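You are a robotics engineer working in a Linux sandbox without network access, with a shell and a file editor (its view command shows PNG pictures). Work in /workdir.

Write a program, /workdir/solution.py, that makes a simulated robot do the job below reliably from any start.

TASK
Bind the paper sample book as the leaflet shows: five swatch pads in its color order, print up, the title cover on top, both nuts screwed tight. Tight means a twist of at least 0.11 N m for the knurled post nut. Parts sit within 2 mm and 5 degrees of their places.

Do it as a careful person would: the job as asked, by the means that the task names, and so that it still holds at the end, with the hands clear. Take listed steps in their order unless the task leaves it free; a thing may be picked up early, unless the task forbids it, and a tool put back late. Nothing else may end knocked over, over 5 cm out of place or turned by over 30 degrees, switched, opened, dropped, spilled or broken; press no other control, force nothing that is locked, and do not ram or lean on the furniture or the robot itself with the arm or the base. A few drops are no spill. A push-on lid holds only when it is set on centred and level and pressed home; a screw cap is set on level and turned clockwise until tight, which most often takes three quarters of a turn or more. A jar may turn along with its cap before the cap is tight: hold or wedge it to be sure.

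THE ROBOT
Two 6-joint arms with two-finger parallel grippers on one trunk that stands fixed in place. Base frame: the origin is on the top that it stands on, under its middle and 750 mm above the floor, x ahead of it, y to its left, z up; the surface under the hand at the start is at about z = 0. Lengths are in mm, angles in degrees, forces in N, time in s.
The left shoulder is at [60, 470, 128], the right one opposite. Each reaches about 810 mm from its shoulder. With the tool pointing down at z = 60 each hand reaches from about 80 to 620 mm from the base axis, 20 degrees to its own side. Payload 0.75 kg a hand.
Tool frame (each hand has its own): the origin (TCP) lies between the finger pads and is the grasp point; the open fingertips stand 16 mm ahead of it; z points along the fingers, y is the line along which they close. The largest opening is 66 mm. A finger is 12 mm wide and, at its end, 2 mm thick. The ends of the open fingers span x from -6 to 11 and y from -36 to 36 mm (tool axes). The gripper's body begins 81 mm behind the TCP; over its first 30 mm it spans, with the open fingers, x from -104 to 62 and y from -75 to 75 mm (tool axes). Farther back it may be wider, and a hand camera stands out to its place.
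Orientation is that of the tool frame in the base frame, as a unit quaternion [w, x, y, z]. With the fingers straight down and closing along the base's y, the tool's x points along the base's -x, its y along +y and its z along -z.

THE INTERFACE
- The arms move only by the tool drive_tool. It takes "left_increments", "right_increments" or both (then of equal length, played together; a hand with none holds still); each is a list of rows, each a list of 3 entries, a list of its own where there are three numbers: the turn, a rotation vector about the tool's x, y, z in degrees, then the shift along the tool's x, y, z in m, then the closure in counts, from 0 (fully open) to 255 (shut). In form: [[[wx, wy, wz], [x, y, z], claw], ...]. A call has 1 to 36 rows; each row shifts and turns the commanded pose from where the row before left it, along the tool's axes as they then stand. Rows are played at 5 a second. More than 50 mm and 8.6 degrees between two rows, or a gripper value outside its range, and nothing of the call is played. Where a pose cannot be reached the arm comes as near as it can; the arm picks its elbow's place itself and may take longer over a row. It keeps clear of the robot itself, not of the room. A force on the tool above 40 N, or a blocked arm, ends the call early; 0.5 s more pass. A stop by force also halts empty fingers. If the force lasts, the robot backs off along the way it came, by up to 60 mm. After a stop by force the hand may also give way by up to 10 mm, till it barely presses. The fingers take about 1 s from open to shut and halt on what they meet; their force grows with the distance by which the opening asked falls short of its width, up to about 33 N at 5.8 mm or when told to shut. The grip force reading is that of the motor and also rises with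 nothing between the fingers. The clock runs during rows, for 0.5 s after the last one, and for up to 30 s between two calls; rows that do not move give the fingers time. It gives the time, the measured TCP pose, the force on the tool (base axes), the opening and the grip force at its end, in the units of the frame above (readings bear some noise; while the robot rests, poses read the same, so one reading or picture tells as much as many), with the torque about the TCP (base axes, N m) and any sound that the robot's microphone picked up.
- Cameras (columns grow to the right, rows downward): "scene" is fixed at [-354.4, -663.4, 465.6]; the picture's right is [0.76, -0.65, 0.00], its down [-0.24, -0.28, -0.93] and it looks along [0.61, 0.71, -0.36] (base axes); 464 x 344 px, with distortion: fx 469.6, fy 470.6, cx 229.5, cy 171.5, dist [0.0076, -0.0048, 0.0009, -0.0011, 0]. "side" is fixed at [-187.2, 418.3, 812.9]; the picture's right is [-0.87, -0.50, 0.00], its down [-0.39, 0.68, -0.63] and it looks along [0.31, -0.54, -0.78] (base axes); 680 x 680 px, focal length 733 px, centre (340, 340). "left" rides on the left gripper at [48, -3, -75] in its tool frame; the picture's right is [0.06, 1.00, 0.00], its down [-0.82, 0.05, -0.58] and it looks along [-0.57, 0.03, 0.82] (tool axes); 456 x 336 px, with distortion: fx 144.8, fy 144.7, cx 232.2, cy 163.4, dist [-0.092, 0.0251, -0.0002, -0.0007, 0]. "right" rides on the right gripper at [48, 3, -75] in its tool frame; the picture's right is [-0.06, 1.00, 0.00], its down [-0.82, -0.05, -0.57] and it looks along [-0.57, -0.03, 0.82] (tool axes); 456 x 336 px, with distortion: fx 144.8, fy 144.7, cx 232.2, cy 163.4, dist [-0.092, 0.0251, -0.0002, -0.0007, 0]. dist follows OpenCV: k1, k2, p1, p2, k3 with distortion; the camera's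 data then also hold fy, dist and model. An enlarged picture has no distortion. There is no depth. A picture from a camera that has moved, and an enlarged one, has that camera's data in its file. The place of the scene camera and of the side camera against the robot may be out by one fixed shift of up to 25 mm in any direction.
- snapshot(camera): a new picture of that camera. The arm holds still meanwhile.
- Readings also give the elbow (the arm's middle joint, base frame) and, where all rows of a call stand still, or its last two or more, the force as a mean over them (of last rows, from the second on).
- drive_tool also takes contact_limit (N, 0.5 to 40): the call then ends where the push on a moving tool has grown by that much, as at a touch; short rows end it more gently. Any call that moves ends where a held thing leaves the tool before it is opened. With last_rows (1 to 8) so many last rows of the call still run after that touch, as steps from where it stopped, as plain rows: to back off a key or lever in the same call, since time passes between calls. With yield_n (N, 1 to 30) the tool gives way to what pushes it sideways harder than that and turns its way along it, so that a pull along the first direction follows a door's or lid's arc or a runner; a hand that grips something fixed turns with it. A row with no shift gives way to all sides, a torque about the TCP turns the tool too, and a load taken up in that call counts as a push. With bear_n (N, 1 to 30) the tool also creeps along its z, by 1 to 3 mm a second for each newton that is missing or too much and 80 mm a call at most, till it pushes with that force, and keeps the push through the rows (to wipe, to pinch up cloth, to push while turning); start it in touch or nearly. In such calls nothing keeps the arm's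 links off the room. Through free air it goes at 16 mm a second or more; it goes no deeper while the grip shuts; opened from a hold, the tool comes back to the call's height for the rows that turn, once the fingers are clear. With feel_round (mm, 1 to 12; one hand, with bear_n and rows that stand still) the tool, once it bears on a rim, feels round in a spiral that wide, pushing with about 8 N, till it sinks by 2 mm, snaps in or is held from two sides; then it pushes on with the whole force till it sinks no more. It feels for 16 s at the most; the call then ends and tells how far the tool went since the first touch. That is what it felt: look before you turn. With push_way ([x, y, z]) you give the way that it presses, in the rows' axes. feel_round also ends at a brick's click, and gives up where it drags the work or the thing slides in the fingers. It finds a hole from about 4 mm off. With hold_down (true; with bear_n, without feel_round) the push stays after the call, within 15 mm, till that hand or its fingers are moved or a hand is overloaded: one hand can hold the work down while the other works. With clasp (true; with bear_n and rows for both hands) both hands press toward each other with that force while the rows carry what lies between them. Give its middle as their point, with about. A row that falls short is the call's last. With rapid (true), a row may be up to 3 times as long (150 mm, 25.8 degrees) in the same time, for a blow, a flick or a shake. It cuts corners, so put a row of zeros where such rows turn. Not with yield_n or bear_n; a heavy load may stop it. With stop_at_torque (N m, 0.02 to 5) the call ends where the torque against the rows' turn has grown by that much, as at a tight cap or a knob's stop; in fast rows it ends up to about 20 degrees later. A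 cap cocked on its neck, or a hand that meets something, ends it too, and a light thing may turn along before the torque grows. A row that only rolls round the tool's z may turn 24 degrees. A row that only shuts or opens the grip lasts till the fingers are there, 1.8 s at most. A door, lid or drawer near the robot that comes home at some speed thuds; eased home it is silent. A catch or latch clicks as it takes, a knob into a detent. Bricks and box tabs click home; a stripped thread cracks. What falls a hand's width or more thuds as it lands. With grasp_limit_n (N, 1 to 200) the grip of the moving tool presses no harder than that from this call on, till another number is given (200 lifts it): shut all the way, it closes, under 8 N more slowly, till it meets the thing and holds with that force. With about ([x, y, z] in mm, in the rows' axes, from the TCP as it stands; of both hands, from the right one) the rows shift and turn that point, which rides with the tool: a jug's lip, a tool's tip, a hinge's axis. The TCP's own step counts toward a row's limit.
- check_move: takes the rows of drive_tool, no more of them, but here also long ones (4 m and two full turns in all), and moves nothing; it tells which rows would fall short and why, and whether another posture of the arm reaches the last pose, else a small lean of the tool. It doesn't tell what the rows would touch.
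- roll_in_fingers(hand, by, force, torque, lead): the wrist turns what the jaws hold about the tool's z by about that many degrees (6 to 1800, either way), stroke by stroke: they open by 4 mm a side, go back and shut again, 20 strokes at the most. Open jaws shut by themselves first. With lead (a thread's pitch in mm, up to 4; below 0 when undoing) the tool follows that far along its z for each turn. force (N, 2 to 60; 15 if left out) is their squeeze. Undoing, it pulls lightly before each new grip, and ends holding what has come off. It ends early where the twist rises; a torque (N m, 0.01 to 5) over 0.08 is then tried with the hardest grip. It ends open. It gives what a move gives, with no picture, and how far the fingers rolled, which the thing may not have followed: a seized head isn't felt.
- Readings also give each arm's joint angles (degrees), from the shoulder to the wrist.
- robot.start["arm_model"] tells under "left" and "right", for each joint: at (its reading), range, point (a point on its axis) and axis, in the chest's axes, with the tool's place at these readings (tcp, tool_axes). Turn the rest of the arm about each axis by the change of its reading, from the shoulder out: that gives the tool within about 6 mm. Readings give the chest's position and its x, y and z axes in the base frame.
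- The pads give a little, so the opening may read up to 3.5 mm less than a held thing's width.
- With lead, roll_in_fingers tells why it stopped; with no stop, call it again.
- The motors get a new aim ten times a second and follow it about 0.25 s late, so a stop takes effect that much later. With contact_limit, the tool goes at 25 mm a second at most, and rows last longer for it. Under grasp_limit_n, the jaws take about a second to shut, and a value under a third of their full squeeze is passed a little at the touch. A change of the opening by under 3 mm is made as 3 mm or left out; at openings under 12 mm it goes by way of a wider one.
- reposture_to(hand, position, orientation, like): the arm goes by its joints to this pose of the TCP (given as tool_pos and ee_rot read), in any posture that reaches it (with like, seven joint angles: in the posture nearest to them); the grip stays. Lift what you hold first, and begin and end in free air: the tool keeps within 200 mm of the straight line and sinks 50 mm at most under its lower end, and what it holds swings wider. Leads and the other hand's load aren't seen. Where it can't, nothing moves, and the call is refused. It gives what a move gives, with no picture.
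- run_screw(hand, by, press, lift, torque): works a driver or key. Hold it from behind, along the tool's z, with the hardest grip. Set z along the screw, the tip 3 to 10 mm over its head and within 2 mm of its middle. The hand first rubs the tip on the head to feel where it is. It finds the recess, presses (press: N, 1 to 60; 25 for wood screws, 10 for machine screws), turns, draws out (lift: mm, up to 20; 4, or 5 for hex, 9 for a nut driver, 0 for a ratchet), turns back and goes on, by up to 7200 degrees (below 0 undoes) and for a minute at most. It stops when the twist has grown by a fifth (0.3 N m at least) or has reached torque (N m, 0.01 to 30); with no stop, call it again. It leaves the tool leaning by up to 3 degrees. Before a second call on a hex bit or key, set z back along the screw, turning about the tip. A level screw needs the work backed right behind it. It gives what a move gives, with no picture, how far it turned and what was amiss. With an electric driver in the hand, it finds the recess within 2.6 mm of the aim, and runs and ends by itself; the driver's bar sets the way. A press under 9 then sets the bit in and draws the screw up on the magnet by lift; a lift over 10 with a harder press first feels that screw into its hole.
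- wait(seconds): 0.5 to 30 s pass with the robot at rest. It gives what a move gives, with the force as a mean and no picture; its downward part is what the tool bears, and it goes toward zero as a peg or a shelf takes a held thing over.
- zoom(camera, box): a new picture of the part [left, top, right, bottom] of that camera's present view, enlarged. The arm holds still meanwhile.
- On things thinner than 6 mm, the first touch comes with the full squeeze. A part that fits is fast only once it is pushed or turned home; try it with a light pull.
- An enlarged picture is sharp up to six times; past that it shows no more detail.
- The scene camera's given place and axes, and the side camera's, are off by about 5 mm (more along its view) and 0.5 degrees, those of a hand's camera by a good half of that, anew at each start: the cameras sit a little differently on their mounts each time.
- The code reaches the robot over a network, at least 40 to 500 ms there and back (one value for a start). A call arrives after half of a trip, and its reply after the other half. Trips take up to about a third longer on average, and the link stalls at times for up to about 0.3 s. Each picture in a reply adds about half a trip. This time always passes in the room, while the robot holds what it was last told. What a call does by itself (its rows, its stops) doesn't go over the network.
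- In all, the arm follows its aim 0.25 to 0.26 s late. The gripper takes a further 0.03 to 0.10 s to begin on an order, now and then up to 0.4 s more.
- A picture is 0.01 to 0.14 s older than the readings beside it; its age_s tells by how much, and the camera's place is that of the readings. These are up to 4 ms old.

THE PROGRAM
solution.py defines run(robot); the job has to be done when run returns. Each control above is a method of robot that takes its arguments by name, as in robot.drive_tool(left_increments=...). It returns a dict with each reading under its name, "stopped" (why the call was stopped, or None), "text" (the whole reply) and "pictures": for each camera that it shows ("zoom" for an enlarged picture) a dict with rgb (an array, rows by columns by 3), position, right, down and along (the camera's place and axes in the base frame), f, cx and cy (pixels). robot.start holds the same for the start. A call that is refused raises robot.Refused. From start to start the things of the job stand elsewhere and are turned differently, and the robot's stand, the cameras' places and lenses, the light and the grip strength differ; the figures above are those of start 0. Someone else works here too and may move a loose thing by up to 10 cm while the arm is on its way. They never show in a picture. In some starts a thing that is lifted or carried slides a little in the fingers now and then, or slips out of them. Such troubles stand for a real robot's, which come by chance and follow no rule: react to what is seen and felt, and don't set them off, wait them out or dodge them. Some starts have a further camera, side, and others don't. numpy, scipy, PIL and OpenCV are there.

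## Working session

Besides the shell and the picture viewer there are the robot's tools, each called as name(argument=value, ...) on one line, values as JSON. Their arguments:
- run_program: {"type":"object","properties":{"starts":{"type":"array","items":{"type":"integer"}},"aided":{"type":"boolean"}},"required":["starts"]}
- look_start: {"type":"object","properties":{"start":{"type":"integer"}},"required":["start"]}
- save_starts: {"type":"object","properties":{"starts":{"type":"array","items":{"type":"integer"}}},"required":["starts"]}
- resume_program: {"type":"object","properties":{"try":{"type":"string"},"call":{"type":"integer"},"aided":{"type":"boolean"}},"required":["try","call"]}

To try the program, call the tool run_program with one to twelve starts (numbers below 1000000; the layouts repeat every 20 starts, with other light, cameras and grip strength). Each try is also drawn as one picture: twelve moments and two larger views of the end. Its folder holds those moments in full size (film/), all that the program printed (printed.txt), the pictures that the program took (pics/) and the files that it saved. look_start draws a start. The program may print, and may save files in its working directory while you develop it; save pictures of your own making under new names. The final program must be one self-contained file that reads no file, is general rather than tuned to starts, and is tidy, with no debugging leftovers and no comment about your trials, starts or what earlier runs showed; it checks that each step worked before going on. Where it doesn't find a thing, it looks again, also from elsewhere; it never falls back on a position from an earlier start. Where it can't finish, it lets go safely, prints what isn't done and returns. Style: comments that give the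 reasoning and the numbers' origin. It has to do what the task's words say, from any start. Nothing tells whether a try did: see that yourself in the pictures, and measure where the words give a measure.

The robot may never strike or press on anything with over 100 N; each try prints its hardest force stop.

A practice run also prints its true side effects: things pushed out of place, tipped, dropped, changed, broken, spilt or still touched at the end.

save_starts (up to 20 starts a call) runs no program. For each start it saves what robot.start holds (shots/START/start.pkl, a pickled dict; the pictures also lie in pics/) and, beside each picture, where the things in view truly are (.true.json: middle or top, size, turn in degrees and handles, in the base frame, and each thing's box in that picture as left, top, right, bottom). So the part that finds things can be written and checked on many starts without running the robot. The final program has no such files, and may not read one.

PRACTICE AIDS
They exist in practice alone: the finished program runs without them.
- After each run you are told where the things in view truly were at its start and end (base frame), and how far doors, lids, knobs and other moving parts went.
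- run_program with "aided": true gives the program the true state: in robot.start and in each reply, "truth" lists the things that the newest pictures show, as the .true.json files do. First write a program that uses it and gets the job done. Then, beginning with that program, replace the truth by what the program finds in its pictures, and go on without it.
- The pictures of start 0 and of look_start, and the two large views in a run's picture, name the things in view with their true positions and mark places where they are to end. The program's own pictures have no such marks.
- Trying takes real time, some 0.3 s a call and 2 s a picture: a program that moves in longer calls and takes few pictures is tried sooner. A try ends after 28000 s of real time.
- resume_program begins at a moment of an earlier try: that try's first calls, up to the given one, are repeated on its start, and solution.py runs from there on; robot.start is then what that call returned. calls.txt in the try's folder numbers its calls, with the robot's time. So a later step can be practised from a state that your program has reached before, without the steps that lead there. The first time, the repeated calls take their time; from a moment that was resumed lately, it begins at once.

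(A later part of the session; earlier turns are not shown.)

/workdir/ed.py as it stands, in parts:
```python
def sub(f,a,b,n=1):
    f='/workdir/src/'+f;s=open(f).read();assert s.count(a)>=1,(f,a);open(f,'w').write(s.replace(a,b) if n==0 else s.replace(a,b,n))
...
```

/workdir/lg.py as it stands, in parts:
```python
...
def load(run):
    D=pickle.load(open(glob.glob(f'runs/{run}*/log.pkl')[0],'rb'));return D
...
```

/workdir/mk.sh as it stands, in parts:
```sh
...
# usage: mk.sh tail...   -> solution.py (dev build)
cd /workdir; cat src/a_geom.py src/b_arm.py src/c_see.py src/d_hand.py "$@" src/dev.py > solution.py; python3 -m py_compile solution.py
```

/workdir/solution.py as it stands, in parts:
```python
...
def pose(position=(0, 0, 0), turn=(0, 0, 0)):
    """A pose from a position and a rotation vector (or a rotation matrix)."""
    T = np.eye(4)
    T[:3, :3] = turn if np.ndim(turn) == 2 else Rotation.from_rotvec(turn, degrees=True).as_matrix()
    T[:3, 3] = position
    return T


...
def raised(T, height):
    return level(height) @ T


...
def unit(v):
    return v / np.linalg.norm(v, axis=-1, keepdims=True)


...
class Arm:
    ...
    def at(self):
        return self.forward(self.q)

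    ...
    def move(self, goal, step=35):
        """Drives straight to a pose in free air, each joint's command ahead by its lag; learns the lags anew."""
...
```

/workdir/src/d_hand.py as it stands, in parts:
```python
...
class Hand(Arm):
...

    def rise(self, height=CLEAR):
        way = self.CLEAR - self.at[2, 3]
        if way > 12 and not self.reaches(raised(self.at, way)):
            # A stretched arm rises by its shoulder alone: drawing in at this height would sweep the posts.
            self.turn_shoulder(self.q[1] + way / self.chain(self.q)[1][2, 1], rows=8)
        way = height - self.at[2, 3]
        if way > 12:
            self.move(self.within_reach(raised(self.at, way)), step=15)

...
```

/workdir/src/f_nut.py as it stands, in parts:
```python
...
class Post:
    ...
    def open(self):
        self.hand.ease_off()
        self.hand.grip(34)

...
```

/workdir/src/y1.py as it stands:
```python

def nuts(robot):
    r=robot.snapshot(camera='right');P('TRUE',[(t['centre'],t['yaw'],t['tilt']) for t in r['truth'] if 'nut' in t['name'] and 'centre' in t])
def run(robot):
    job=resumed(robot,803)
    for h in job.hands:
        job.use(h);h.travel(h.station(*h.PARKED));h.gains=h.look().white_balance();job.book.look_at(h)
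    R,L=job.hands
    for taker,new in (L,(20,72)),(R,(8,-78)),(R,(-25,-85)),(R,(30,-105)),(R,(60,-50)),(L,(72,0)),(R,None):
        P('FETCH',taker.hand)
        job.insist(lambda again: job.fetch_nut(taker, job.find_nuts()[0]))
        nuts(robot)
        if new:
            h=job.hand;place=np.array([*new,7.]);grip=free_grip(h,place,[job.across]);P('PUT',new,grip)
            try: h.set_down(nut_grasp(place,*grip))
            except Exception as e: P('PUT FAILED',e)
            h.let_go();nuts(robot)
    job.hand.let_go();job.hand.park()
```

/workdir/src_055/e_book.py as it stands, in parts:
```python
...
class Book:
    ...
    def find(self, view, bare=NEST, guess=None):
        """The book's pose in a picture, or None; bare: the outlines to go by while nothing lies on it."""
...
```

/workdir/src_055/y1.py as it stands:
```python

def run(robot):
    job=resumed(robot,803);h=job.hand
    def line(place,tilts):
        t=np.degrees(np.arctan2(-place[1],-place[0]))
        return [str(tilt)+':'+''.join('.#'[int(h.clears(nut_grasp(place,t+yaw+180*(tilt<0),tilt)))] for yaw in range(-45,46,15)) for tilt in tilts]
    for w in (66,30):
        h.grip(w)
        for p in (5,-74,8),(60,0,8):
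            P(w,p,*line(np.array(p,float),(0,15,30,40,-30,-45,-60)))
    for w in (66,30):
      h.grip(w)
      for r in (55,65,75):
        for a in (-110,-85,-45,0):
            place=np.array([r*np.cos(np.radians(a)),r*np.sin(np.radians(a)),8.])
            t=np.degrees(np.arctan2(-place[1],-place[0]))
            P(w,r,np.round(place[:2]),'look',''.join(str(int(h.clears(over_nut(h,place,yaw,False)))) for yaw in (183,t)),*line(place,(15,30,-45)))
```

```bash
cd /workdir && cat src/g_job.py; ls runs | tail -5; ls runs/059*; tail -30 runs/059*/printed.txt
```

```text
# ---------------------------------------------------------------- the job

class Job:
    ATTEMPTS = 8
    # Where a hand looks from (as for Hand.station): over its own half, the middle (twice), back at the robot, ahead.
    LOOKOUTS = [Hand.PARKED, (220, 110, 200, 90), (340, 90, 170, 90), (190, 170, 200, 0), (280, 170, 230, 180)]
    NUT_LOOKOUTS = [(170, 60, 200, 180), (170, 160, 200, 180), (170, 130, 200, 90), (40, 180, 200, 105),
                    (330, 160, 200, 90)] + LOOKOUTS
    HAND_OVER = (220, 0, 210)       # high enough for a gripper's body to swing over the posts
    READING = [(274, 100, 330, 168, -58), (280, 160, 340, 175, -54), (270, 120, 280, 158, -65)]

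    def __init__(self, robot):
        self.robot, self.book = robot, Book()
        self.hands = [Hand(robot, "right"), Hand(robot, "left")]
        self.hand = self.hands[0]       # the one at work; the other is parked
        self.leaflet, self.attempt = None, 0
        self.survey = []                # the first picture of each hand
        self.cleared = []               # poses on the battens where parts have lain, the latest first
        self.nuts = []                  # where loose nuts were seen
        self.no_nut = []                # places where something else looked like a nut
        self.to_do = ["reading the leaflet", "the five pads", "the title cover", "one nut", "the other nut"]

    def do(self):
        for hand in self.hands:
            hand.park()
        for hand in self.hands:
            hand.gains = hand.look(tag='cast').white_balance()
            self.survey.append(hand.look(tag='survey'))
        order, self.leaflet = self.insist(lambda again: self.search("the leaflet", read_leaflet, self.READING))
        print("The leaflet's order, from the bottom up:", ", ".join(order))
        parts = [Part(colour + " pad", colour, PAD) for colour in order] + [Part("title cover", "title", COVER)]
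        self.to_do[:3] = ["the " + part.name for part in parts]
        self.book.start_from(self.insist(lambda again: self.sighting("the back cover", self.book.find, again)))
        for part in parts:
            P(part.name, self.hand.reply['clock'])  #DEV
            self.insist(lambda again: part in self.book.parts or self.add(part, again))
            self.to_do.pop(0)
        self.nuts = self.insist(lambda again: self.find_nuts())
        # The post that needs the longer reach comes first, while its hand has the choice of the nuts.
        for hole in sorted(HOLES, key=lambda hole: -min(self.stretch(hand, hole) for hand in self.hands)):
            P('post', hole, self.hand.reply['clock'])  #DEV
            self.insist(lambda again: self.fasten(hole, again))
            self.to_do.pop(0)
        self.insist(lambda again: self.book.keep_in_nest(self.hand))

    def insist(self, step):
        for self.attempt in range(self.ATTEMPTS):
            try:
                if self.book.is_lost:
                    self.book.start_from(self.sighting("the book", self.book.find, True))
                return step(self.attempt > 0)
            except (Trouble, self.robot.Refused) as trouble:
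                print("A step has to be done again:", trouble)
                P('TROUBLE', trouble)  #DEV
                self.hand.let_go()
        raise Trouble("no success in %d attempts" % self.ATTEMPTS)

    def use(self, hand):
        if hand is not self.hand:
            self.hand.park()
        self.hand = hand
        return hand

    def nearer(self, T):
        return min(self.hands, key=lambda hand: hand.distance_to(T[:3, 3]))

    def further(self, T):
        return max(self.hands, key=lambda hand: hand.distance_to(T[:3, 3]))

    def search(self, what, finder, lookouts=LOOKOUTS):
        """Looks from one place after another till the finder has found something.

        Later attempts begin elsewhere, as a false sighting would come again from the same place."""
        for lookout in np.roll(lookouts, -max(self.attempt - 1, 0), axis=0):
            for hand in sorted(self.hands, key=lambda hand: hand is not self.hand):
                if hand.reaches(hand.station(*lookout)):
                    self.use(hand).travel(hand.station(*lookout))
                    found = finder(hand.look(tag='search'))
                    if found is not None:
                        return found
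        raise Trouble(what + " is nowhere to be seen")

    def before_leaflet(self, place):
        """What seems to lie behind the leaflet's foot, 47 mm down the sheet, is printed on it."""
        return unit(self.leaflet[:2, 2]) @ (place - apply(self.leaflet, (0, -47, 0)))[:2] > 15

    def sighting(self, what, finder, anew):
        """A thing's rough pose, from the first pictures if they show it."""

        def real(view):
            T = finder(view)
            return T if T is not None and self.before_leaflet(T[:3, 3]) else None

        found = [T for T in map(real, [] if anew else self.survey) if T is not None]
        return found[0] if found else self.search(what, real)

    def add(self, part, again):
        """Puts the next part on the book; after a mishap it may lie anywhere, and any way up."""
        book = self.book
        height = BATTEN_TOP + part.thickness
        T = self.sighting("the " + part.name, lambda view: find_part(view, part, level(height))[0], again)
        T = flat(T, BACK_TOP + POST_HEIGHT if again else height)
        P('  sighted', T[:3, 3], heading(T))  #DEV
        if part.home is not None:
            part.home = self.home_for(part, T, self.nearer)
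        hand = self.use(self.nearer(T if part.home is None else part.home))
        T, printed = hand.locate(part, T, book.grasps(hand))
        if part.home is None:
            part.home = flat(T, T[2, 3])
            self.cleared.insert(0, raised(part.home, -part.thickness))
        if not (printed and book.has_on_posts(hand, part, T)):
            if not printed or lean(T) > hand.ASKEW or book.is_under(T):
                self.lay_back(hand, part, T, printed)
                hand, T = self.hand, part.home
            if again and hand in book.measured:
                book.keep_in_nest(hand)
            if again or book.measured_by is not hand:
                book.measure(hand, book.look_at(hand))
            book.lower(hand, part, book.thread(hand, part, hand.pick(part, T, book.grasp(hand))))
        book.seat(hand, part)

    def home_for(self, part, T, fetcher):
        """Where a fallen part is to be laid: on its own battens, unless the hand that would then have to fetch it
        falls short (beyond 565 mm it cannot rise clear). fetcher tells that hand for each place."""
        rest = min(self.cleared, key=lambda rest: max(fetcher(rest).distance_to(T[:3, 3]), 565))
        return raised(rest, part.thickness)

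    def lay_back(self, hand, part, T, printed):
        """Brings a fallen part back onto its battens, print up. T is the pose of the face in view."""
        width, rest = part.size[1], np.eye(4)
        if lean(T) > 38:
            # No finger gets under its lower edge. It is taken by the upper one, and left to sink flat from 50 degrees.
            T = T if printed else T @ part.back
            up = np.sign(T[2, 1])
            edge = pose((0, up * (width / 2 - 6), -part.thickness / 2), (90 * up, 0, 0))
            held = hand.seize(part, T, [edge @ pose(turn=(0, 0, turn)) @ pose(turn=(0, tilt, 0)) @ pose((-4, 0, -10))
                                        for tilt in (0, -25, 25) for turn in (0, 180)], part.thickness)
            rest = pose((0, -16 * up, -part.thickness), (50 * up, 0, 0)) @ pose((0, up * width / 2, part.thickness))
        elif printed:
            held = self.take_fallen(hand, part, T)
        else:
            hand, held = self.turn_over(part, T)
        hand.rise(hand.CLEAR + width)
        hand.set_down(hand.first_reached([home @ rest @ inverse(held) for home in (part.home, part.home @ HALF_TURN)]))
        hand.let_go()

    def take_fallen(self, hand, part, T):
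        """Grips a part clear of the book, and off its middle, which leaves room for a second hand."""
        book = self.book
        rooms = {along: min(book.room(hand, T @ book.grasps(hand, along)[0]), 5)
                 for along in (16, -16, 30, -30, 45, -45)}
        along = max(rooms, key=rooms.get)
        P('  rooms', rooms)  #DEV
        if rooms[along] < -2:       # the next pads begin 77 mm beyond the book's ends
            hand.drag(T, book.sighting[:3, :3] @ (np.sign(apply(inverse(book.sighting), T[:3, 3])) * [50, 20, 0]))
            raise Trouble("the %s lay too close to the book for the fingers" % part.name)
        return hand.seize(part, T, book.grasps(hand, along), part.size[1])

    def turn_over(self, part, T):
        """One hand takes a part by its back, and holds it out with the print toward the other.

        Returns that other hand, and the part's pose in its fingers."""
        part.home = self.home_for(part, T, self.further)
        giver, taker = self.use(self.further(part.home)), self.nearer(part.home)
        T, _ = giver.locate(part, raised(T, 30), self.book.grasps(giver))
        held = self.take_fallen(giver, part, T) @ part.back
        shown = pose(self.HAND_OVER, (-90 * taker.side, 0, 0))
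        grasps = self.book.grasps(taker, -16 * np.sign(inverse(held)[0, 3]))
        giver.rise(self.HAND_OVER[2])
        giver.move(shown @ inverse(held))
        try:
            T, _ = taker.locate(part, shown, grasps, steepest=120)
            held = taker.seize(part, T, grasps, part.size[1])
        except Trouble:
            taker.let_go()
            taker.park()
            raise
        at_home = taker.first_reached([home @ inverse(held) for home in (part.home, part.home @ HALF_TURN)])
        taker.taken_at = taker.joints_for(at_home)
        giver.release()
        giver.let_go()
        return self.use(taker), held

    def stretch(self, hand, hole):
        """How far a hand has to reach to fit a post with a nut.

        Beyond 550 mm it is too unsteady for screwing; a nut can be fetched from 60 mm further."""
        to_nut = min(map(hand.distance_to, self.nuts), default=0)
        return max(hand.distance_to(apply(self.book.sighting, hole)), min(to_nut - 60, 540))

    @property
    def across(self):
        """The yaw for taking a nut: the fingers close along the board's edge, the camera is toward the robot."""
        return heading(self.book.sighting) + 90 * np.sign(self.book.sighting[:3, 1] @ -self.book.sighting[:3, 3])

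    def loose_nuts(self, view):
        """The places of the nuts in a picture that aren't on a post, or None."""
        top, found = raised(self.book.as_seen_by(self.hand), self.book.height + 8), []
        for place in spot_nuts(view):
            on_top = view.on_plane(view.project(place), top)
            doubt = 0.13 * np.linalg.norm(apply(top, on_top) - view.camera[:3, 3])      # a bend of 7 degrees
            if amid_navy(view, place):
                place = apply(top, on_top)
                if np.any(np.abs(on_top) > np.array(COVER) / 2):
                    continue
            if (np.linalg.norm(HOLES - on_top, axis=1).min() > doubt and self.before_leaflet(place)
                    and all(np.linalg.norm(place - other) > 25 for other in self.no_nut)
                    and min(hand.distance_to(place) for hand in self.hands) < 620):
                found.append(place)
        return found or None

    def find_nuts(self):
        try:
            return self.search("a nut", self.loose_nuts, self.NUT_LOOKOUTS)
        except Trouble:
            self.no_nut = []        # those places get another look
            raise

    def fasten(self, hole, again):
        """Fetches a nut for a post, unless it has one, and screws it tight."""
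        hand = self.use(min(self.hands, key=lambda hand: self.stretch(hand, hole)))
        if again and hand in self.book.measured:
            self.book.keep_in_nest(hand)
        post = Post(self.book, hand, hole)
        if post.nut is None:
            self.nuts = sorted(self.nuts or self.loose_nuts(post.view) or self.find_nuts(), key=hand.distance_to)
            post.set_nut(self.fetch_nut(hand, self.nuts.pop(0)))
        post.screw()

    def fetcher(self, taker, grasp):
        """The taker, if it gets there; beside the robot's stand (x under 70) only the hand on that side has room."""
        able = [hand for hand in [taker] + self.hands if grasp[0, 3] > 70 and hand.gets_to(grasp)]
        return able[0] if able else self.nearer(grasp)

    def fetch_nut(self, taker, place):
        """Ends with a nut in the taker's fingers, gripped from straight above, its bore down.

        Any other nut is carried to a bare spot first; there it is tipped by 75 degrees at a time (the gripper's
        body allows +30 to -45), and falls the rest of a quarter turn by itself."""
        yaw = self.across
        for _ in range(8):
            hand = self.use(self.fetcher(taker, nut_grasp(place, yaw)))
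            nut = examine_nut(hand, place, yaw, self.loose_nuts)
            if nut is None:
                self.no_nut.append(place)
                raise Trouble("no nut is where one was seen")
            place, upright = nut[:3, 3], lean(nut) < 45
            outward = heading(self.book.sighting @ self.book.grasp(hand))
            bore = bore_heading(nut) if is_lying(nut) else outward
            P('  nut', place, nut[:3, 2], hand.hand)  #DEV
            hand.grip(38)
            if not upright and self.can_tip(hand, place, bore) and self.is_cleared(place):
                take_nut(hand, nut, bore, 30)
                yaw, goal = bore, nut_grasp(np.r_[place[:2], place[2] + 2 * (not is_lying(nut))], bore, -45)
            else:
                # A lying nut can also be taken by its ends.
                yaws = bore + np.array([0, 180, 90, -90]) if is_lying(nut) else self.across + np.array([0, -30, 30])
                grip = free_grip(hand, place, yaws)
                P('  free grip', grip)  #DEV
                if grip is None:
                    continue
                if upright and hand is taker and grip[1] == 0:
                    return take_nut(hand, nut, *grip)
                turn, yaw = (outward - bore, outward) if is_lying(nut) else (0, self.across)
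                turned = grip[0] + turn, grip[1]
                place = self.bare_spot(hand, turned, taker if upright else None, outward)
                goal = nut_grasp(place, *turned)
                take_nut(hand, nut, *grip)
            hand.set_down(goal)
            hand.let_go()
        raise Trouble("the nut cannot be taken with its bore down")

    @staticmethod
    def can_tip(hand, place, yaw):
        return all(hand.gets_to(nut_grasp(place, yaw, tilt)) for tilt in (30, -45))

    def is_cleared(self, place):
        return any(np.linalg.norm(place[:2] - rest[:2, 3]) < 30 for rest in self.cleared)

    def bare_spot(self, hand, grip, taker, outward):
        """Where a hand can set a nut down, for the taker to pick it up or else for tipping it."""
        in_front = [apply(self.book.sighting, (x, -68, BOARD_TOP + 8 - BACK_TOP)) for x in (0, 45, -45)]
        between_battens = [np.r_[rest[:2, 3], BOARD_TOP + 8] for rest in self.cleared]
        for spot in sorted(between_battens, key=hand.distance_to) + (in_front if taker else []):
            useful = taker.gets_to(nut_grasp(spot, self.across)) if taker else self.can_tip(hand, spot, outward)
            if useful and hand.gets_to(nut_grasp(spot, *grip)):
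                return spot
        raise Trouble("there is no bare spot for the nut")


def run(robot):
    job = Job(robot)
    try:
        job.do()
    except (Trouble, robot.Refused) as trouble:
        print("Giving up:", trouble)
        P('GIVING UP', trouble)  #DEV
    for hand in sorted(job.hands, key=lambda hand: hand is not job.hand):
        try:
            hand.let_go()
            hand.park()
        except (Trouble, robot.Refused) as trouble:
            print("The %s hand could not be parked: %s" % (hand.hand, trouble))
    print("Not done: " + ", ".join(job.to_do) if job.to_do else "The book is bound.")
055_start816
055_start818
057_start803
058_start803
059_start803
calls.txt
film
film.png
log.pkl
pics
printed.txt
solution.py
trace.txt
<run_path>.Trouble: the right arm was stopped: it fell short

During handling of the above exception, another exception occurred:

Traceback (most recent call last):
  File "solution.py", line 1884, in run
    _run(log)
    ~~~~^^^^^
  File "solution.py", line 1854, in run
    job.insist(lambda again: job.fetch_nut(taker, job.find_nuts()[0]))
    ~~~~~~~~~~^^^^^^^^^^^^^^^^^^^^^^^^^^^^^^^^^^^^^^^^^^^^^^^^^^^^^^^^
  File "solution.py", line 1579, in insist
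    self.hand.let_go()
    ~~~~~~~~~~~~~~~~^^
  File "solution.py", line 933, in let_go
    self.rise()
    ~~~~~~~~~^^
  File "solution.py", line 900, in rise
    self.move(self.within_reach(raised(self.at, way)), step=15)
    ~~~~~~~~~^^^^^^^^^^^^^^^^^^^^^^^^^^^^^^^^^^^^^^^^^^^^^^^^^^
  File "solution.py", line 229, in move
    self.play_through(commands + commands[-1:])
    ~~~~~~~~~~~~~~~~~^^^^^^^^^^^^^^^^^^^^^^^^^^
  File "solution.py", line 198, in play_through
    raise Trouble("the %s arm was stopped: %s" % (self.hand, stopped))
<run_path>.Trouble: the right arm was stopped: it fell short
```

```bash
cd /workdir && cat src/dev.py; tail -25 runs/059_start803/trace.txt | cut -c1-220; python3 - <<'E'
import pickle
L=pickle.load(open('runs/059_start803/log.pkl','rb'))
print(type(L),len(L))
for e in L[-14:]:
    s=str(e)
    print(s[:200],'...',s[-900:] if 'reach' in s else '')
    print()
E
```

```text
import pickle as _pickle
_calls=[]
class _Log:
    def __init__(s, robot):
        s._r = robot; s.start = robot.start; s.Refused = robot.Refused; s.calls = _calls
    def __getattr__(s, name):
        def call(**k):
            try:
                r = getattr(s._r, name)(**k)
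            except s.Refused as e:
                s.calls.append((name, k, str(e))); raise
            s.calls.append((name, k, r)); return r
        return call
    def note(s, *a):
        s.calls.append(('note', a, None))
        if a[0]=='hover': P('    hover',*a[1:])
_run = run
def run(robot):
    log = _Log(robot)
    try:
        _run(log)
    finally:
        open('trace.txt','w').write('\n'.join(_out)+'\n')
        _pickle.dump(dict(start=robot.start, calls=log.calls), open('log.pkl', 'wb'))
np.set_printoptions(suppress=True,linewidth=200)
_out=[]
def P(*a): _out.append('%4d '%len(_calls)+' '.join(str(np.round(x,2) if isinstance(x,(np.ndarray,float,np.floating)) else x) for x in a))
   8     find [(0.91, 119)]
  22     find [(0.93, 124), (0.93, 124), (0.93, 124), (0.84, 93)]
  26 FETCH left
  61   spot [ 17.09 -67.48  13.  ] 1
  69   spot [ 16.34 -67.35  13.  ] 1
  71     nutfit 0.94
  71     bore 0 1.14
  71   nut [ 18.49 -66.49   6.41] [-0.   -0.01  1.  ] right
  76   free grip (np.float64(105.53975523548606), 15)
  85     nutfit 0.93
  85   near [-6.84 -1.93  2.05] False
  86     in [  4.62   0.97 -18.36] [0.3 2.3 2.7]
  87     in [ 1.01 -0.19 -8.04] [0.5 1.5 2.8]
  88     in [ 0.32  0.52 -1.39] [-0.6  1.5  3.8]
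  89   grip 16.8 22.8
  90 TROUBLE the right arm was stopped: it fell short
<class 'dict'> 2Traceback (most recent call last):
  File "<stdin>", line 4, in <module>
KeyError: slice(-14, None, None)
```

```bash
cd /workdir && python3 - <<'E'
import pickle,numpy as np
L=pickle.load(open('runs/059_start803/log.pkl','rb'))['calls']
for n,k,r in L[-8:]:
    if n=='note': continue
    print(n, np.round([x[0]+[1000*y for y in x[1]]+[x[2]] for x in k.get('right_increments',[])],1).tolist())
    t=r['text'] if isinstance(r,dict) else r
    print(t[:700] if 'reach' in t else t[:200]); print(r['right_tool_pos'],r['right_joint angles'])
    print()
for n,k,r in L:
    if n=='check_move': print(r['text'][:400])
E
```

```text
drive_tool [[0.2, -0.0, -0.2, -0.4, -0.6, 2.4, 108.0], [0.2, -0.1, -0.1, -1.0, -0.7, 4.8, 108.0], [0.1, -0.0, -0.0, -0.5, -0.2, 2.4, 108.0], [0.0, 0.0, 0.0, 0.0, 0.0, 0.0, 108.0]]
clock: 1784.3
left_tool_pos: [269.4, 266.8, 236.8]
left_ee_rot: [0.014, 0.707, 0.707, -0.007]
left_wrist_force: [3.5, -4.4, 1.1]
left_moment: [-0.08, -0.17, 0.03]
left_gripper_width: 66.0
left_grip_fo
[13.2, -74.7, 28.0] [96.2, 11.4, 0.0, 117.4, 2.0, 37.7, 167.8]

drive_tool [[-0.2, -0.0, -0.0, -0.5, 1.4, 2.0, 108.0], [0.1, 0.1, 0.2, -0.5, 0.9, 3.9, 108.0], [0.1, 0.0, 0.1, -0.2, 0.0, 2.0, 108.0], [0.0, 0.0, 0.0, 0.0, 0.0, 0.0, 108.0]]
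clock: 1785.8
left_tool_pos: [269.4, 266.8, 236.8]
left_ee_rot: [0.014, 0.707, 0.707, -0.007]
left_wrist_force: [2.9, -5.1, 0.5]
left_moment: [-0.1, -0.22, 0.0]
left_gripper_width: 66.0
left_grip_forc
[13.6, -73.5, 21.4] [96.0, 12.3, 0.0, 117.7, 2.5, 36.2, 167.2]

drive_tool [[0.0, 0.0, 0.0, 0.0, 0.0, 0.0, 255.0], [0.0, 0.0, 0.0, 0.0, 0.0, 0.0, 255.0], [0.0, 0.0, 0.0, 0.0, 0.0, 0.0, 255.0]]
clock: 1787.9
left_tool_pos: [269.4, 266.8, 236.8]
left_ee_rot: [0.014, 0.707, 0.707, -0.007]
left_wrist_force: [3.0, -3.3, 0.5]
left_mean force: [3.56, -4.06, 1.03]
left_moment: [-0.06, -0.15, 0.01]

[13.5, -73.8, 20.6] [96.0, 12.4, 0.0, 117.7, 2.5, 36.2, 167.2]

drive_tool [[-0.6, 2.3, -0.0, 12.0, 1.8, -21.8, 255.0], [-0.1, -0.0, 0.1, 2.7, 0.3, -11.4, 255.0], [-0.0, -0.0, -0.0, 2.8, -0.1, -11.4, 255.0], [-0.0, -0.0, -0.0, 2.8, -0.2, -11.4, 255.0], [-0.0, -0.0, -0.0, 2.8, -0.2, -11.4, 255.0], [-0.0, -0.0, -0.0, 2.8, -0.3, -11.4, 255.0], [-0.0, -0.0, -0.0, 2.8, -0.3, -11.4, 255.0], [-0.0, -0.0, -0.0, 2.8, -0.4, -11.4, 255.0], [-0.0, -0.0, 0.0, 1.4, -0.0, -5.7, 255.0], [0.0, 0.0, 0.0, 0.0, 0.0, 0.0, 255.0]]
clock: 1788.9
left_tool_pos: [269.4, 266.8, 236.8]
left_ee_rot: [0.014, 0.707, 0.707, -0.007]
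left_wrist_force: [3.4, -4.0, 0.2]
left_moment: [-0.1, -0.17, -0.01]
left_gripper_width: 66.0
left_grip_force: 0.0
left_joint angles: [43.5, -13.8, 0.0, 103.2, 0.9, 89.0, -46.5]
left_elbow: [50.0, 478.8, 434.1]
right_tool_pos: [14.3, -74.8, 23.2]
right_ee_rot: [-0.087, 0.592, 0.798, 0.075]
right_wrist_force: [-0.5, -1.3, -5.3]
right_moment: [0.13, -0.04, 0.01]
right_gripper_width: 16.8
right_grip_force: 22.9
right_joint angles: [95.8, 12.1, 0.0, 117.5, 2.6, 37.3, 166.9]
right_elbow: [48.0, -348.9, 408.9]
right hand out of reach, approached as far as the arm can: row 1 (row 1: the arm would meet the 
[14.3, -74.8, 23.2] [95.8, 12.1, 0.0, 117.5, 2.6, 37.3, 166.9]

drive_tool [[0.0, 0.0, 0.0, 0.0, 0.0, 0.0, 255.0], [0.0, 0.0, 0.0, 0.0, 0.0, 0.0, 255.0], [0.0, 0.0, 0.0, 0.0, 0.0, 0.0, 255.0]]
clock: 1790.2
left_tool_pos: [269.4, 266.8, 236.8]
left_ee_rot: [0.014, 0.707, 0.707, -0.007]
left_wrist_force: [3.4, -4.0, 1.4]
left_mean force: [3.28, -3.96, 0.86]
left_moment: [-0.08, -0.16, 0.04]

[14.3, -74.8, 23.5] [95.8, 12.1, 0.0, 117.5, 2.6, 37.3, 166.9]

drive_tool [[-0.6, 2.9, 0.0, 13.3, 2.0, -24.5, 255.0], [-0.0, -0.0, 0.0, 2.8, 0.3, -11.9, 255.0], [-0.0, -0.0, 0.0, 2.8, 0.1, -11.9, 255.0], [-0.0, -0.0, 0.0, 2.8, 0.1, -11.9, 255.0], [-0.0, -0.0, 0.0, 2.8, -0.0, -11.9, 255.0], [-0.0, -0.0, 0.0, 2.8, -0.1, -11.9, 255.0], [-0.0, -0.0, 0.0, 2.8, -0.0, -11.9, 255.0], [-0.1, -0.0, 0.1, 2.7, 0.2, -11.9, 255.0], [-0.1, -0.0, 0.1, 2.7, 0.3, -11.9, 255.0], [-0.1, -0.0, 0.1, 2.7, 0.3, -11.9, 255.0], [-0.0, -0.0, 0.0, 1.4, 0.1, -5.9, 255.0], [0.0, 0.0, 0.0, 0.0, 0.0, 0.0, 255.0]]
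clock: 1791.1
left_tool_pos: [269.4, 266.8, 236.8]
left_ee_rot: [0.014, 0.707, 0.707, -0.007]
left_wrist_force: [3.0, -4.5, 2.1]
left_moment: [-0.09, -0.19, 0.04]
left_gripper_width: 66.0
left_grip_force: 0.1
left_joint angles: [43.5, -13.8, 0.0, 103.2, 0.9, 89.0, -46.5]
left_elbow: [50.0, 478.8, 434.1]
right_tool_pos: [14.3, -74.8, 23.5]
right_ee_rot: [-0.087, 0.592, 0.798, 0.075]
right_wrist_force: [0.2, -1.7, -5.7]
right_moment: [0.2, -0.05, 0.01]
right_gripper_width: 16.8
right_grip_force: 23.3
right_joint angles: [95.8, 12.1, 0.0, 117.5, 2.6, 37.3, 166.9]
right_elbow: [48.0, -349.9, 409.0]
right hand out of reach, approached as far as the arm can: row 1 (row 1: the arm would meet the ro
[14.3, -74.8, 23.5] [95.8, 12.1, 0.0, 117.5, 2.6, 37.3, 166.9]

drive_tool [[0.0, 0.0, 0.0, 0.0, 0.0, 0.0, 113.0], [0.0, 0.0, 0.0, 0.0, 0.0, 0.0, 113.0], [0.0, 0.0, 0.0, 0.0, 0.0, 0.0, 113.0]]
clock: 1792.6
left_tool_pos: [269.4, 266.8, 236.8]
left_ee_rot: [0.014, 0.707, 0.707, -0.007]
left_wrist_force: [4.0, -3.7, 0.6]
left_mean force: [3.41, -4.12, 1.06]
left_moment: [-0.07, -0.19, 0.02]

[14.8, -74.5, 24.8] [95.8, 11.9, 0.0, 117.5, 2.5, 37.3, 167.5]

drive_tool [[-0.6, 3.0, 0.1, 13.7, 2.1, -25.0, 113.0], [-0.1, -0.0, 0.2, 2.6, 0.2, -11.0, 113.0], [-0.0, -0.0, 0.0, 2.6, 0.0, -11.0, 113.0], [-0.0, -0.0, 0.0, 2.6, -0.0, -11.0, 113.0], [-0.0, -0.0, 0.0, 2.6, 0.1, -11.0, 113.0], [-0.1, -0.0, 0.1, 2.6, 0.2, -11.0, 113.0], [-0.1, -0.0, 0.1, 2.6, 0.2, -11.0, 113.0], [-0.1, -0.0, 0.1, 2.6, 0.2, -11.0, 113.0], [-0.0, -0.0, 0.0, 1.3, 0.1, -5.5, 113.0], [0.0, 0.0, 0.0, 0.0, 0.0, 0.0, 113.0]]
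clock: 1793.6
left_tool_pos: [269.4, 266.8, 236.8]
left_ee_rot: [0.014, 0.707, 0.707, -0.007]
left_wrist_force: [3.3, -4.5, 0.8]
left_moment: [-0.08, -0.19, -0.02]
left_gripper_width: 66.0
left_grip_force: 0.0
left_joint angles: [43.5, -13.8, 0.0, 103.2, 0.9, 89.0, -46.5]
left_elbow: [50.0, 478.8, 434.1]
right_tool_pos: [14.7, -72.3, 31.7]
right_ee_rot: [-0.093, 0.594, 0.795, 0.08]
right_wrist_force: [-0.1, -1.1, -5.5]
right_moment: [0.13, 0.06, -0.01]
right_gripper_width: 36.9
right_grip_force: 0.1
right_joint angles: [95.7, 11.1, 0.0, 117.2, 2.8, 37.7, 167.2]
right_elbow: [48.9, -355.0, 410.9]
right hand out of reach, approached as far as the arm can: row 1 (row 1: the arm would meet the r
[14.7, -72.3, 31.7] [95.7, 11.1, 0.0, 117.2, 2.8, 37.7, 167.2]

every row is in reach
right hand would fall short: row 5, 6, 7 (row 5: the arm would meet the robot's body; short by 13.0 mm and 2.0 degrees; no clear posture reaches the last pose from here)
every row is in reach
right hand would fall short: row 6, 7 (row 6: the arm would meet the robot's body; short by 19.0 mm and 2.0 degrees; no clear posture reaches the last pose from here)
right hand would fall short: row 7 (row 7: the arm would meet the robot's body; short by 58.0 mm and 5.0 degrees; no clear posture reaches the last pose from here)
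right hand would fall short: row 5, 6, 7 (row 5: the arm would meet the robot's body; short by 21.0 mm and 3.0 degrees; no clear posture reaches the last pose from here)
every row is in reach
right hand would fall short: row 7 (row 7: the arm would meet the robot's body; short by 57.0 mm and 5.0 degrees; another posture of the arm reaches the last pose)
```

```bash
cd /workdir && python3 - <<'E'
from ed import *
sub('d_hand.py','''    def rise(self, height=CLEAR):
        way = self.CLEAR - self.at[2, 3]
''','''    def rise(self, height=CLEAR):
        if np.linalg.norm(self.at[:3, 3]) < 120:
            # The command of a rising arm leads by some 7 mm outward too, which may be into the stand's foot.
            self.move(raised(pose(36 * unit(self.at[:3, 3] * [1, 1, 0])) @ self.at, 30))
        way = self.CLEAR - self.at[2, 3]
''')
E
./mk.sh src/e_book.py src/f_nut.py src/g_job.py src/xr.py src/y1.py && wc -l solution.py
```

```text
1893 solution.py
```

resume_program(try="055_start803", call=892, aided=true)

```text
start 803: the program ran to its end; ended at 3073 s after 871 calls; force stops 0; side effects: none; picture: runs/060_start803/film.png
truly, at the start (base frame, mm): purple swatch pad middle [322.0, 240.0, 24.0], turned -87.0 degrees; green swatch pad middle [152.0, 231.0, 24.0], turned -87.0 degrees; yellow swatch pad middle [178.0, -219.0, 24.0], turned -87.0 degrees; orange swatch pad middle [348.0, -209.0, 24.0], turned 93.0 degrees; red swatch pad middle [237.0, 236.0, 24.0], turned 93.0 degrees; title cover middle [335.0, 16.0, 21.0], turned -87.0 degrees; knurled post nut middle [137.0, 15.0, 19.0], turned 62.0 degrees; knurled post nut middle [99.0, -87.0, 7.0], turned 170.0 degrees; back cover middle [225.0, 10.0, 38.0], turned -87.0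 degrees; sample book board middle [250.0, 11.0, 10.0], turned -87.0 degrees; white swatch pad middle [263.0, -214.0, 24.0], turned -87.0 degrees; leaflet middle [545.0, 53.0, 133.0], turned -81.0 degrees; tied bouquet middle [513.0, 672.0, 221.0], turned -90.0 degrees; glass jar middle [497.0, 665.0, 79.0], turned -90.0 degrees
truly, at the end (base frame, mm): purple swatch pad middle [225.0, 11.0, 18.0], turned -88.0 degrees; green swatch pad middle [225.0, 10.0, 26.0], turned -87.0 degrees; yellow swatch pad middle [225.0, 11.0, 34.0], turned -87.0 degrees; orange swatch pad middle [225.0, 11.0, 42.0], turned -87.0 degrees; red swatch pad middle [225.0, 11.0, 50.0], turned -87.0 degrees; title cover middle [226.0, 11.0, 56.0], turned -87.0 degrees; knurled post nut middle [243.0, -37.0, 64.0], turned 155.0 degrees; knurled post nut middle [336.0, 16.0, 19.0], turned 68.0 degrees; white swatch pad middle [263.0, -213.0, 24.0], turned -87.0 degrees; back cover middle [225.0, 10.0, 38.0], turned -87.0 degrees; sample book board middle [250.0, 11.0, 10.0], turned -87.0 degrees; leaflet middle [545.0, 53.0, 133.0], turned -81.0 degrees
A step has to be done again: the right arm was stopped: stopped in row 5 (right hand): the held thing left the tool; the commanded pose is now the measured one
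```

```bash
cd /workdir && cp solution_clean_ctx10.py solution.py; grep -v -e hover -e touch -e nutfit -e '  in ' -e ' bore' -e ' spot' runs/060_start803/trace.txt | cut -c1-170
```

```text
   8     find [(0.91, 118)]
  22     find [(0.88, 113), (0.88, 112), (0.88, 112), (0.79, 82)]
  26 FETCH left
  71   nut [ 19.16 -66.54   5.41] [-0.   -0.01  1.  ] right
  76   free grip (np.float64(106.06271787952858), 15)
  85   near [-7.27 -2.18  2.93] False
  89   grip 16.8 22.8
 114   nut [333.07  15.41  19.1 ] [-0.  0.  1.] left
 116   free grip (np.float64(-175.48600868888397), 0)
 124   near [ 0.14 -0.22 -0.17] True
 127   grip 17.1 22.4
 129 TRUE [([243.0, -37.0, 64.0], 155.0, 0), ([335.0, 16.0, 101.0], 169.0, 0)]
 131 PUT (20, 72) (np.float64(254.47588900324575), 15)
 146 TRUE [([243.0, -37.0, 64.0], 155.0, 0), ([19.0, 69.0, 7.0], -125.0, 0)]
 146 FETCH right
 197   nut [17.23 68.58  7.38] [-0.  0.  1.] left
 202   free grip (np.float64(255.8970653927051), 15)
 211   near [-0.4  -0.52  1.11] False
 215   grip 16.8 23.3
 239   nut [341.29  17.39  15.27] [-0.  0.  1.] right
 241   free grip (np.float64(-175.48600868888397), 0)
 250   near [-4.14  0.95  0.46] True
 257   grip 16.8 22.9
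 259 TRUE [([243.0, -37.0, 64.0], 155.0, 0), ([335.0, 18.0, 106.0], -123.0, 0)]
 261 PUT (8, -78) (np.float64(-84.14398641457105), -30)
 275 TRUE [([243.0, -37.0, 64.0], 155.0, 0), ([19.0, -75.0, 7.0], -33.0, 0)]
 275 FETCH right
 288   nut [ 27.17 -67.81   5.81] [-0. -0.  1.] right
 293   free grip (np.float64(111.83381452420724), 15)
 306   near [-8.72 -2.35  1.77] True
 313   grip 17.1 22.9
 337   nut [ 191.04 -216.78   16.47] [-0.  0.  1.] right
 339   free grip (np.float64(-175.48600868888397), 0)
 351   near [-6.23  0.5  -0.23] True
 357   grip 16.8 22.9
 359 TRUE [([243.0, -37.0, 64.0], 155.0, 0), ([176.0, -216.0, 106.0], -31.0, 1)]
 361 PUT (-25, -85) (np.float64(73.61045966596521), 15)
 376 TRUE [([243.0, -37.0, 64.0], 155.0, 0), ([-18.0, -89.0, 7.0], -140.0, 0)]
 376 FETCH right
 416   nut [ -9.82 -79.47   6.51] [-0.   -0.01  1.  ] right
 421   free grip (np.float64(82.95555642226626), 15)
 434   near [-8.63 -1.34  4.01] True
 441   grip 17.1 23.0
 442 TROUBLE the right arm was stopped: stopped in row 5 (right hand): the held thing left the tool; the commanded pose is now the measured one
 497   nut [ -3.18 -99.21   9.63] [-0.95 -0.31 -0.01] right
 502   free grip (np.float64(88.16663820398878), 15)
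 516   near [-7.81 -1.98  1.15] True
 523   grip 13.5 23.4
 553   nut [ 180.6  -226.23   19.23] [-0.28 -0.96  0.03] right
 555   free grip (np.float64(73.79165530671666), 0)
 567   near [-4.34  2.28 -0.91] True
 571   grip 15.9 23.6
 600   nut [ 182.14 -219.59   17.56] [-0.07  1.    0.05] right
 612   near [0.27 3.88 5.82] True
 616   grip 16.5 22.9
 645   nut [ 204.55 -221.22   18.01] [-0.02 -0.    1.  ] right
 647   free grip (np.float64(-175.48600868888397), 0)
 658   near [-4.26  2.38 -1.94] True
 662   grip 15.9 22.7
 664 TRUE [([243.0, -37.0, 64.0], 155.0, 0), ([194.0, -221.0, 109.0], -65.0, 1)]
 665 PUT (30, -105) (np.float64(-175.48600868888397), 0)
 674 PUT FAILED the right arm was stopped: it fell short
 689 TRUE [([243.0, -37.0, 64.0], 155.0, 0), ([195.0, -221.0, 19.0], -65.0, 0)]
 689 FETCH right
 701   nut [ 205.24 -221.05   15.38] [-0.01  0.    1.  ] right
 703   free grip (np.float64(-175.48600868888397), 0)
 712   near [-4.39  1.25  1.01] True
 716   grip 15.9 22.7
 718 TRUE [([243.0, -37.0, 64.0], 155.0, 0), ([192.0, -223.0, 108.0], -64.0, 1)]
 720 PUT (60, -50) (np.float64(140.19442890773482), 15)
 735 TRUE [([243.0, -37.0, 64.0], 155.0, 0), ([59.0, -50.0, 7.0], -113.0, 0)]
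 735 FETCH left
 756   nut [ 57.01 -49.65   6.93] [-0. -0.  1.] left
 761   free grip (np.float64(138.9495769250836), 15)
 773   near [ 1.07 -0.19  1.1 ] True
 781   grip 16.8 23.1
 803   nut [153.35 228.28  18.91] [-0. -0.  1.] left
 805   free grip (np.float64(-175.48600868888397), 0)
 815   near [ 0.13 -0.15  0.12] True
 819   grip 16.8 22.7
 821 TRUE [([243.0, -37.0, 64.0], 155.0, 0), ([154.0, 229.0, 104.0], -113.0, 1)]
 823 PUT (72, 0) (np.float64(180.0), 15)
 824 PUT FAILED the left arm was stopped: stopped in row 7 (left hand): the held thing left the tool; the commanded pose is now the measured one
 828 TRUE [([243.0, -37.0, 64.0], 155.0, 0), ([117.0, 137.0, 20.0], 178.0, 87)]
 828 FETCH right
 851   nut [113.98 136.72  19.26] [0.14 0.99 0.07] left
 853   free grip (np.float64(-98.10401231115378), 0)
 864   near [ 0.82 -0.41  0.54] True
 869   grip 16.8 22.9
 898   nut [234.39 233.83  18.23] [ 0.12 -0.99  0.06] left
 910   near [-1.37  0.77  1.91] True
 915   grip 16.8 22.6
 936   nut [234.34 229.78  18.97] [-0.  0.  1.] left
 938   free grip (np.float64(-175.48600868888397), 0)
 949   near [-1.34  0.09  0.16] True
 953   grip 16.8 23.5
 975   nut [345.08  19.03  15.17] [-0.    0.01  1.  ] right
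 977   free grip (np.float64(-175.48600868888397), 0)
 988   near [-4.14  0.92  0.64] True
 993   grip 16.8 23.0
 995 TRUE [([243.0, -37.0, 64.0], 155.0, 0), ([338.0, 17.0, 101.0], 70.0, 0)]
```

```bash
cd /workdir && python3 - <<'E'
import pickle,numpy as np
L=pickle.load(open('runs/060_start803/log.pkl','rb'))['calls']
for n,k,r in L[663:677]:
    if n=='note': continue
    t=r['text'] if isinstance(r,dict) else r
    print(n, len(k.get('right_increments',[])), r.get('right_tool_pos'),r.get('right_joint angles'), r.get('right_wrist_force'), t[t.find('right hand'):][:250] if 'reach' in t else '')
E
```

```text
snapshot 0 None None None 
check_move 7 None None None h
drive_tool 9 [33.0, -105.7, 113.0] [94.9, 6.4, 0.0, 104.4, -1.3, 71.4, 90.7] [1.7, -7.6, -2.6] 
drive_tool 6 [33.5, -101.9, 33.6] [94.8, 13.4, 0.0, 111.8, -1.5, 55.9, 90.3] [-1.6, 1.1, 3.2] 
drive_tool 2 [35.1, -104.9, 34.4] [94.5, 12.7, 0.0, 112.6, -1.4, 55.5, 90.0] [-0.5, 7.4, -2.6] 
drive_tool 2 [35.0, -103.2, 31.0] [94.6, 13.2, 0.0, 112.6, -1.5, 54.8, 90.1] [0.8, 0.2, 2.6] 
drive_tool 2 [34.8, -106.8, 26.5] [94.7, 13.4, 0.0, 113.4, -1.5, 54.2, 90.1] [-0.8, 1.7, 2.7] 
drive_tool 2 [34.5, -107.8, 23.3] [94.7, 13.9, 0.0, 113.5, -1.5, 54.1, 90.2] [0.5, -5.7, 0.4] 
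drive_tool 2 [34.2, -106.6, 19.6] [94.7, 14.4, 0.0, 113.5, -1.5, 53.5, 90.2] [1.1, -5.5, 0.4] 
drive_tool 2 [34.0, -105.2, 17.9] [94.7, 14.7, 0.0, 113.5, -1.5, 53.0, 90.2] [1.2, -1.8, 2.2] 
drive_tool 2 [34.0, -105.2, 17.9] [94.7, 14.7, 0.0, 113.5, -1.5, 53.0, 90.2] [0.9, -3.7, 1.3] right hand out of reach, approached as far as the arm can: row 1 (row 1: the arm would meet the robot's body; short by 3.0 mm and 0.0 degrees)
right joints allow a turn about the tool's z of: [80.0, -10.0]
chest position: [-0.2, 0.1, 128.0]
chest axe
drive_tool 3 [34.0, -105.2, 17.9] [94.7, 14.7, 0.0, 113.5, -1.5, 53.0, 90.2] [1.6, -3.8, 2.0] 
drive_tool 5 [42.0, -135.8, 53.4] [93.8, 5.0, 0.0, 119.2, -1.5, 55.5, 89.4] [-1.2, 7.4, -1.9] 
drive_tool 10 [43.3, -136.9, 146.2] [93.7, -2.8, 0.0, 109.2, -1.3, 73.4, 88.9] [0.4, 0.2, -4.1] 
```

```bash
cd /workdir && cat src/a_geom.py && cat src/head.py && cat ed.py
```

```text
import cv2
import numpy as np
from scipy.optimize import least_squares
from scipy.spatial.transform import Rotation


# ---------------------------------------------------------------- poses (4 x 4 matrices; mm and degrees)

def pose(position=(0, 0, 0), turn=(0, 0, 0)):
    """A pose from a position and a rotation vector (or a rotation matrix)."""
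    T = np.eye(4)
    T[:3, :3] = turn if np.ndim(turn) == 2 else Rotation.from_rotvec(turn, degrees=True).as_matrix()
    T[:3, 3] = position
    return T


def inverse(T):
    return pose(-T[:3, :3].T @ T[:3, 3], T[:3, :3].T)


def apply(T, points):
    return np.asarray(points, float) @ T[:3, :3].T + T[:3, 3]


def turn_of(T):
    return Rotation.from_matrix(T[:3, :3]).as_rotvec(degrees=True)


def difference(A, B):
    """Shift and turn that lead from pose B to pose A, in the axes that both are given in."""
    return np.r_[A[:3, 3] - B[:3, 3], turn_of(A @ inverse(B))]


def heading(T):
    return np.degrees(np.arctan2(T[1, 0], T[0, 0]))


def lean(T):
    """Angle between a thing's z axis and the vertical."""
    return np.degrees(np.arccos(np.clip(T[2, 2], -1, 1)))


def level(height):
    return pose((0, 0, height))


def raised(T, height):
    return level(height) @ T


def backed(tool, way):
    return tool @ level(-way)


def flat(T, height):
    """A pose laid level at that height."""
    return pose((*T[:2, 3], height), (0, 0, heading(T)))


def pointing_down(position, yaw, tilt=0):
    """Tool pose with its x axis (the camera's side) toward yaw; a tilt above 0 lifts that side."""
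    return pose(position, (0, 0, yaw)) @ pose(turn=(180, 0, 0)) @ pose(turn=(0, tilt, 0))


def unit(v):
    return v / np.linalg.norm(v, axis=-1, keepdims=True)
"""Binds the paper sample book: five swatch pads in the leaflet's order, the title cover, and two knurled nuts.

Everything is found with the hand cameras, by fitting the things' outlines to enlarged pictures. Each part is
gripped across its middle, measured again in the fingers, set on both posts and eased down. Each nut is set on
its post, run down in half turns, and tightened till the wrist reads the task's twist. Every step is checked
in a picture or a reading; after a mishap the thing is looked for anew and the step is done again.
"""

def sub(f,a,b,n=1):
    f='/workdir/src/'+f;s=open(f).read();assert s.count(a)>=1,(f,a);open(f,'w').write(s.replace(a,b) if n==0 else s.replace(a,b,n))
def cut(f,a,b,new):
    """replace from the start of a up to (not including) b"""
    f='/workdir/src/'+f;s=open(f).read();i=s.index(a);j=s.index(b,i+1) if b else len(s);open(f,'w').write(s[:i]+new+s[j:])
```

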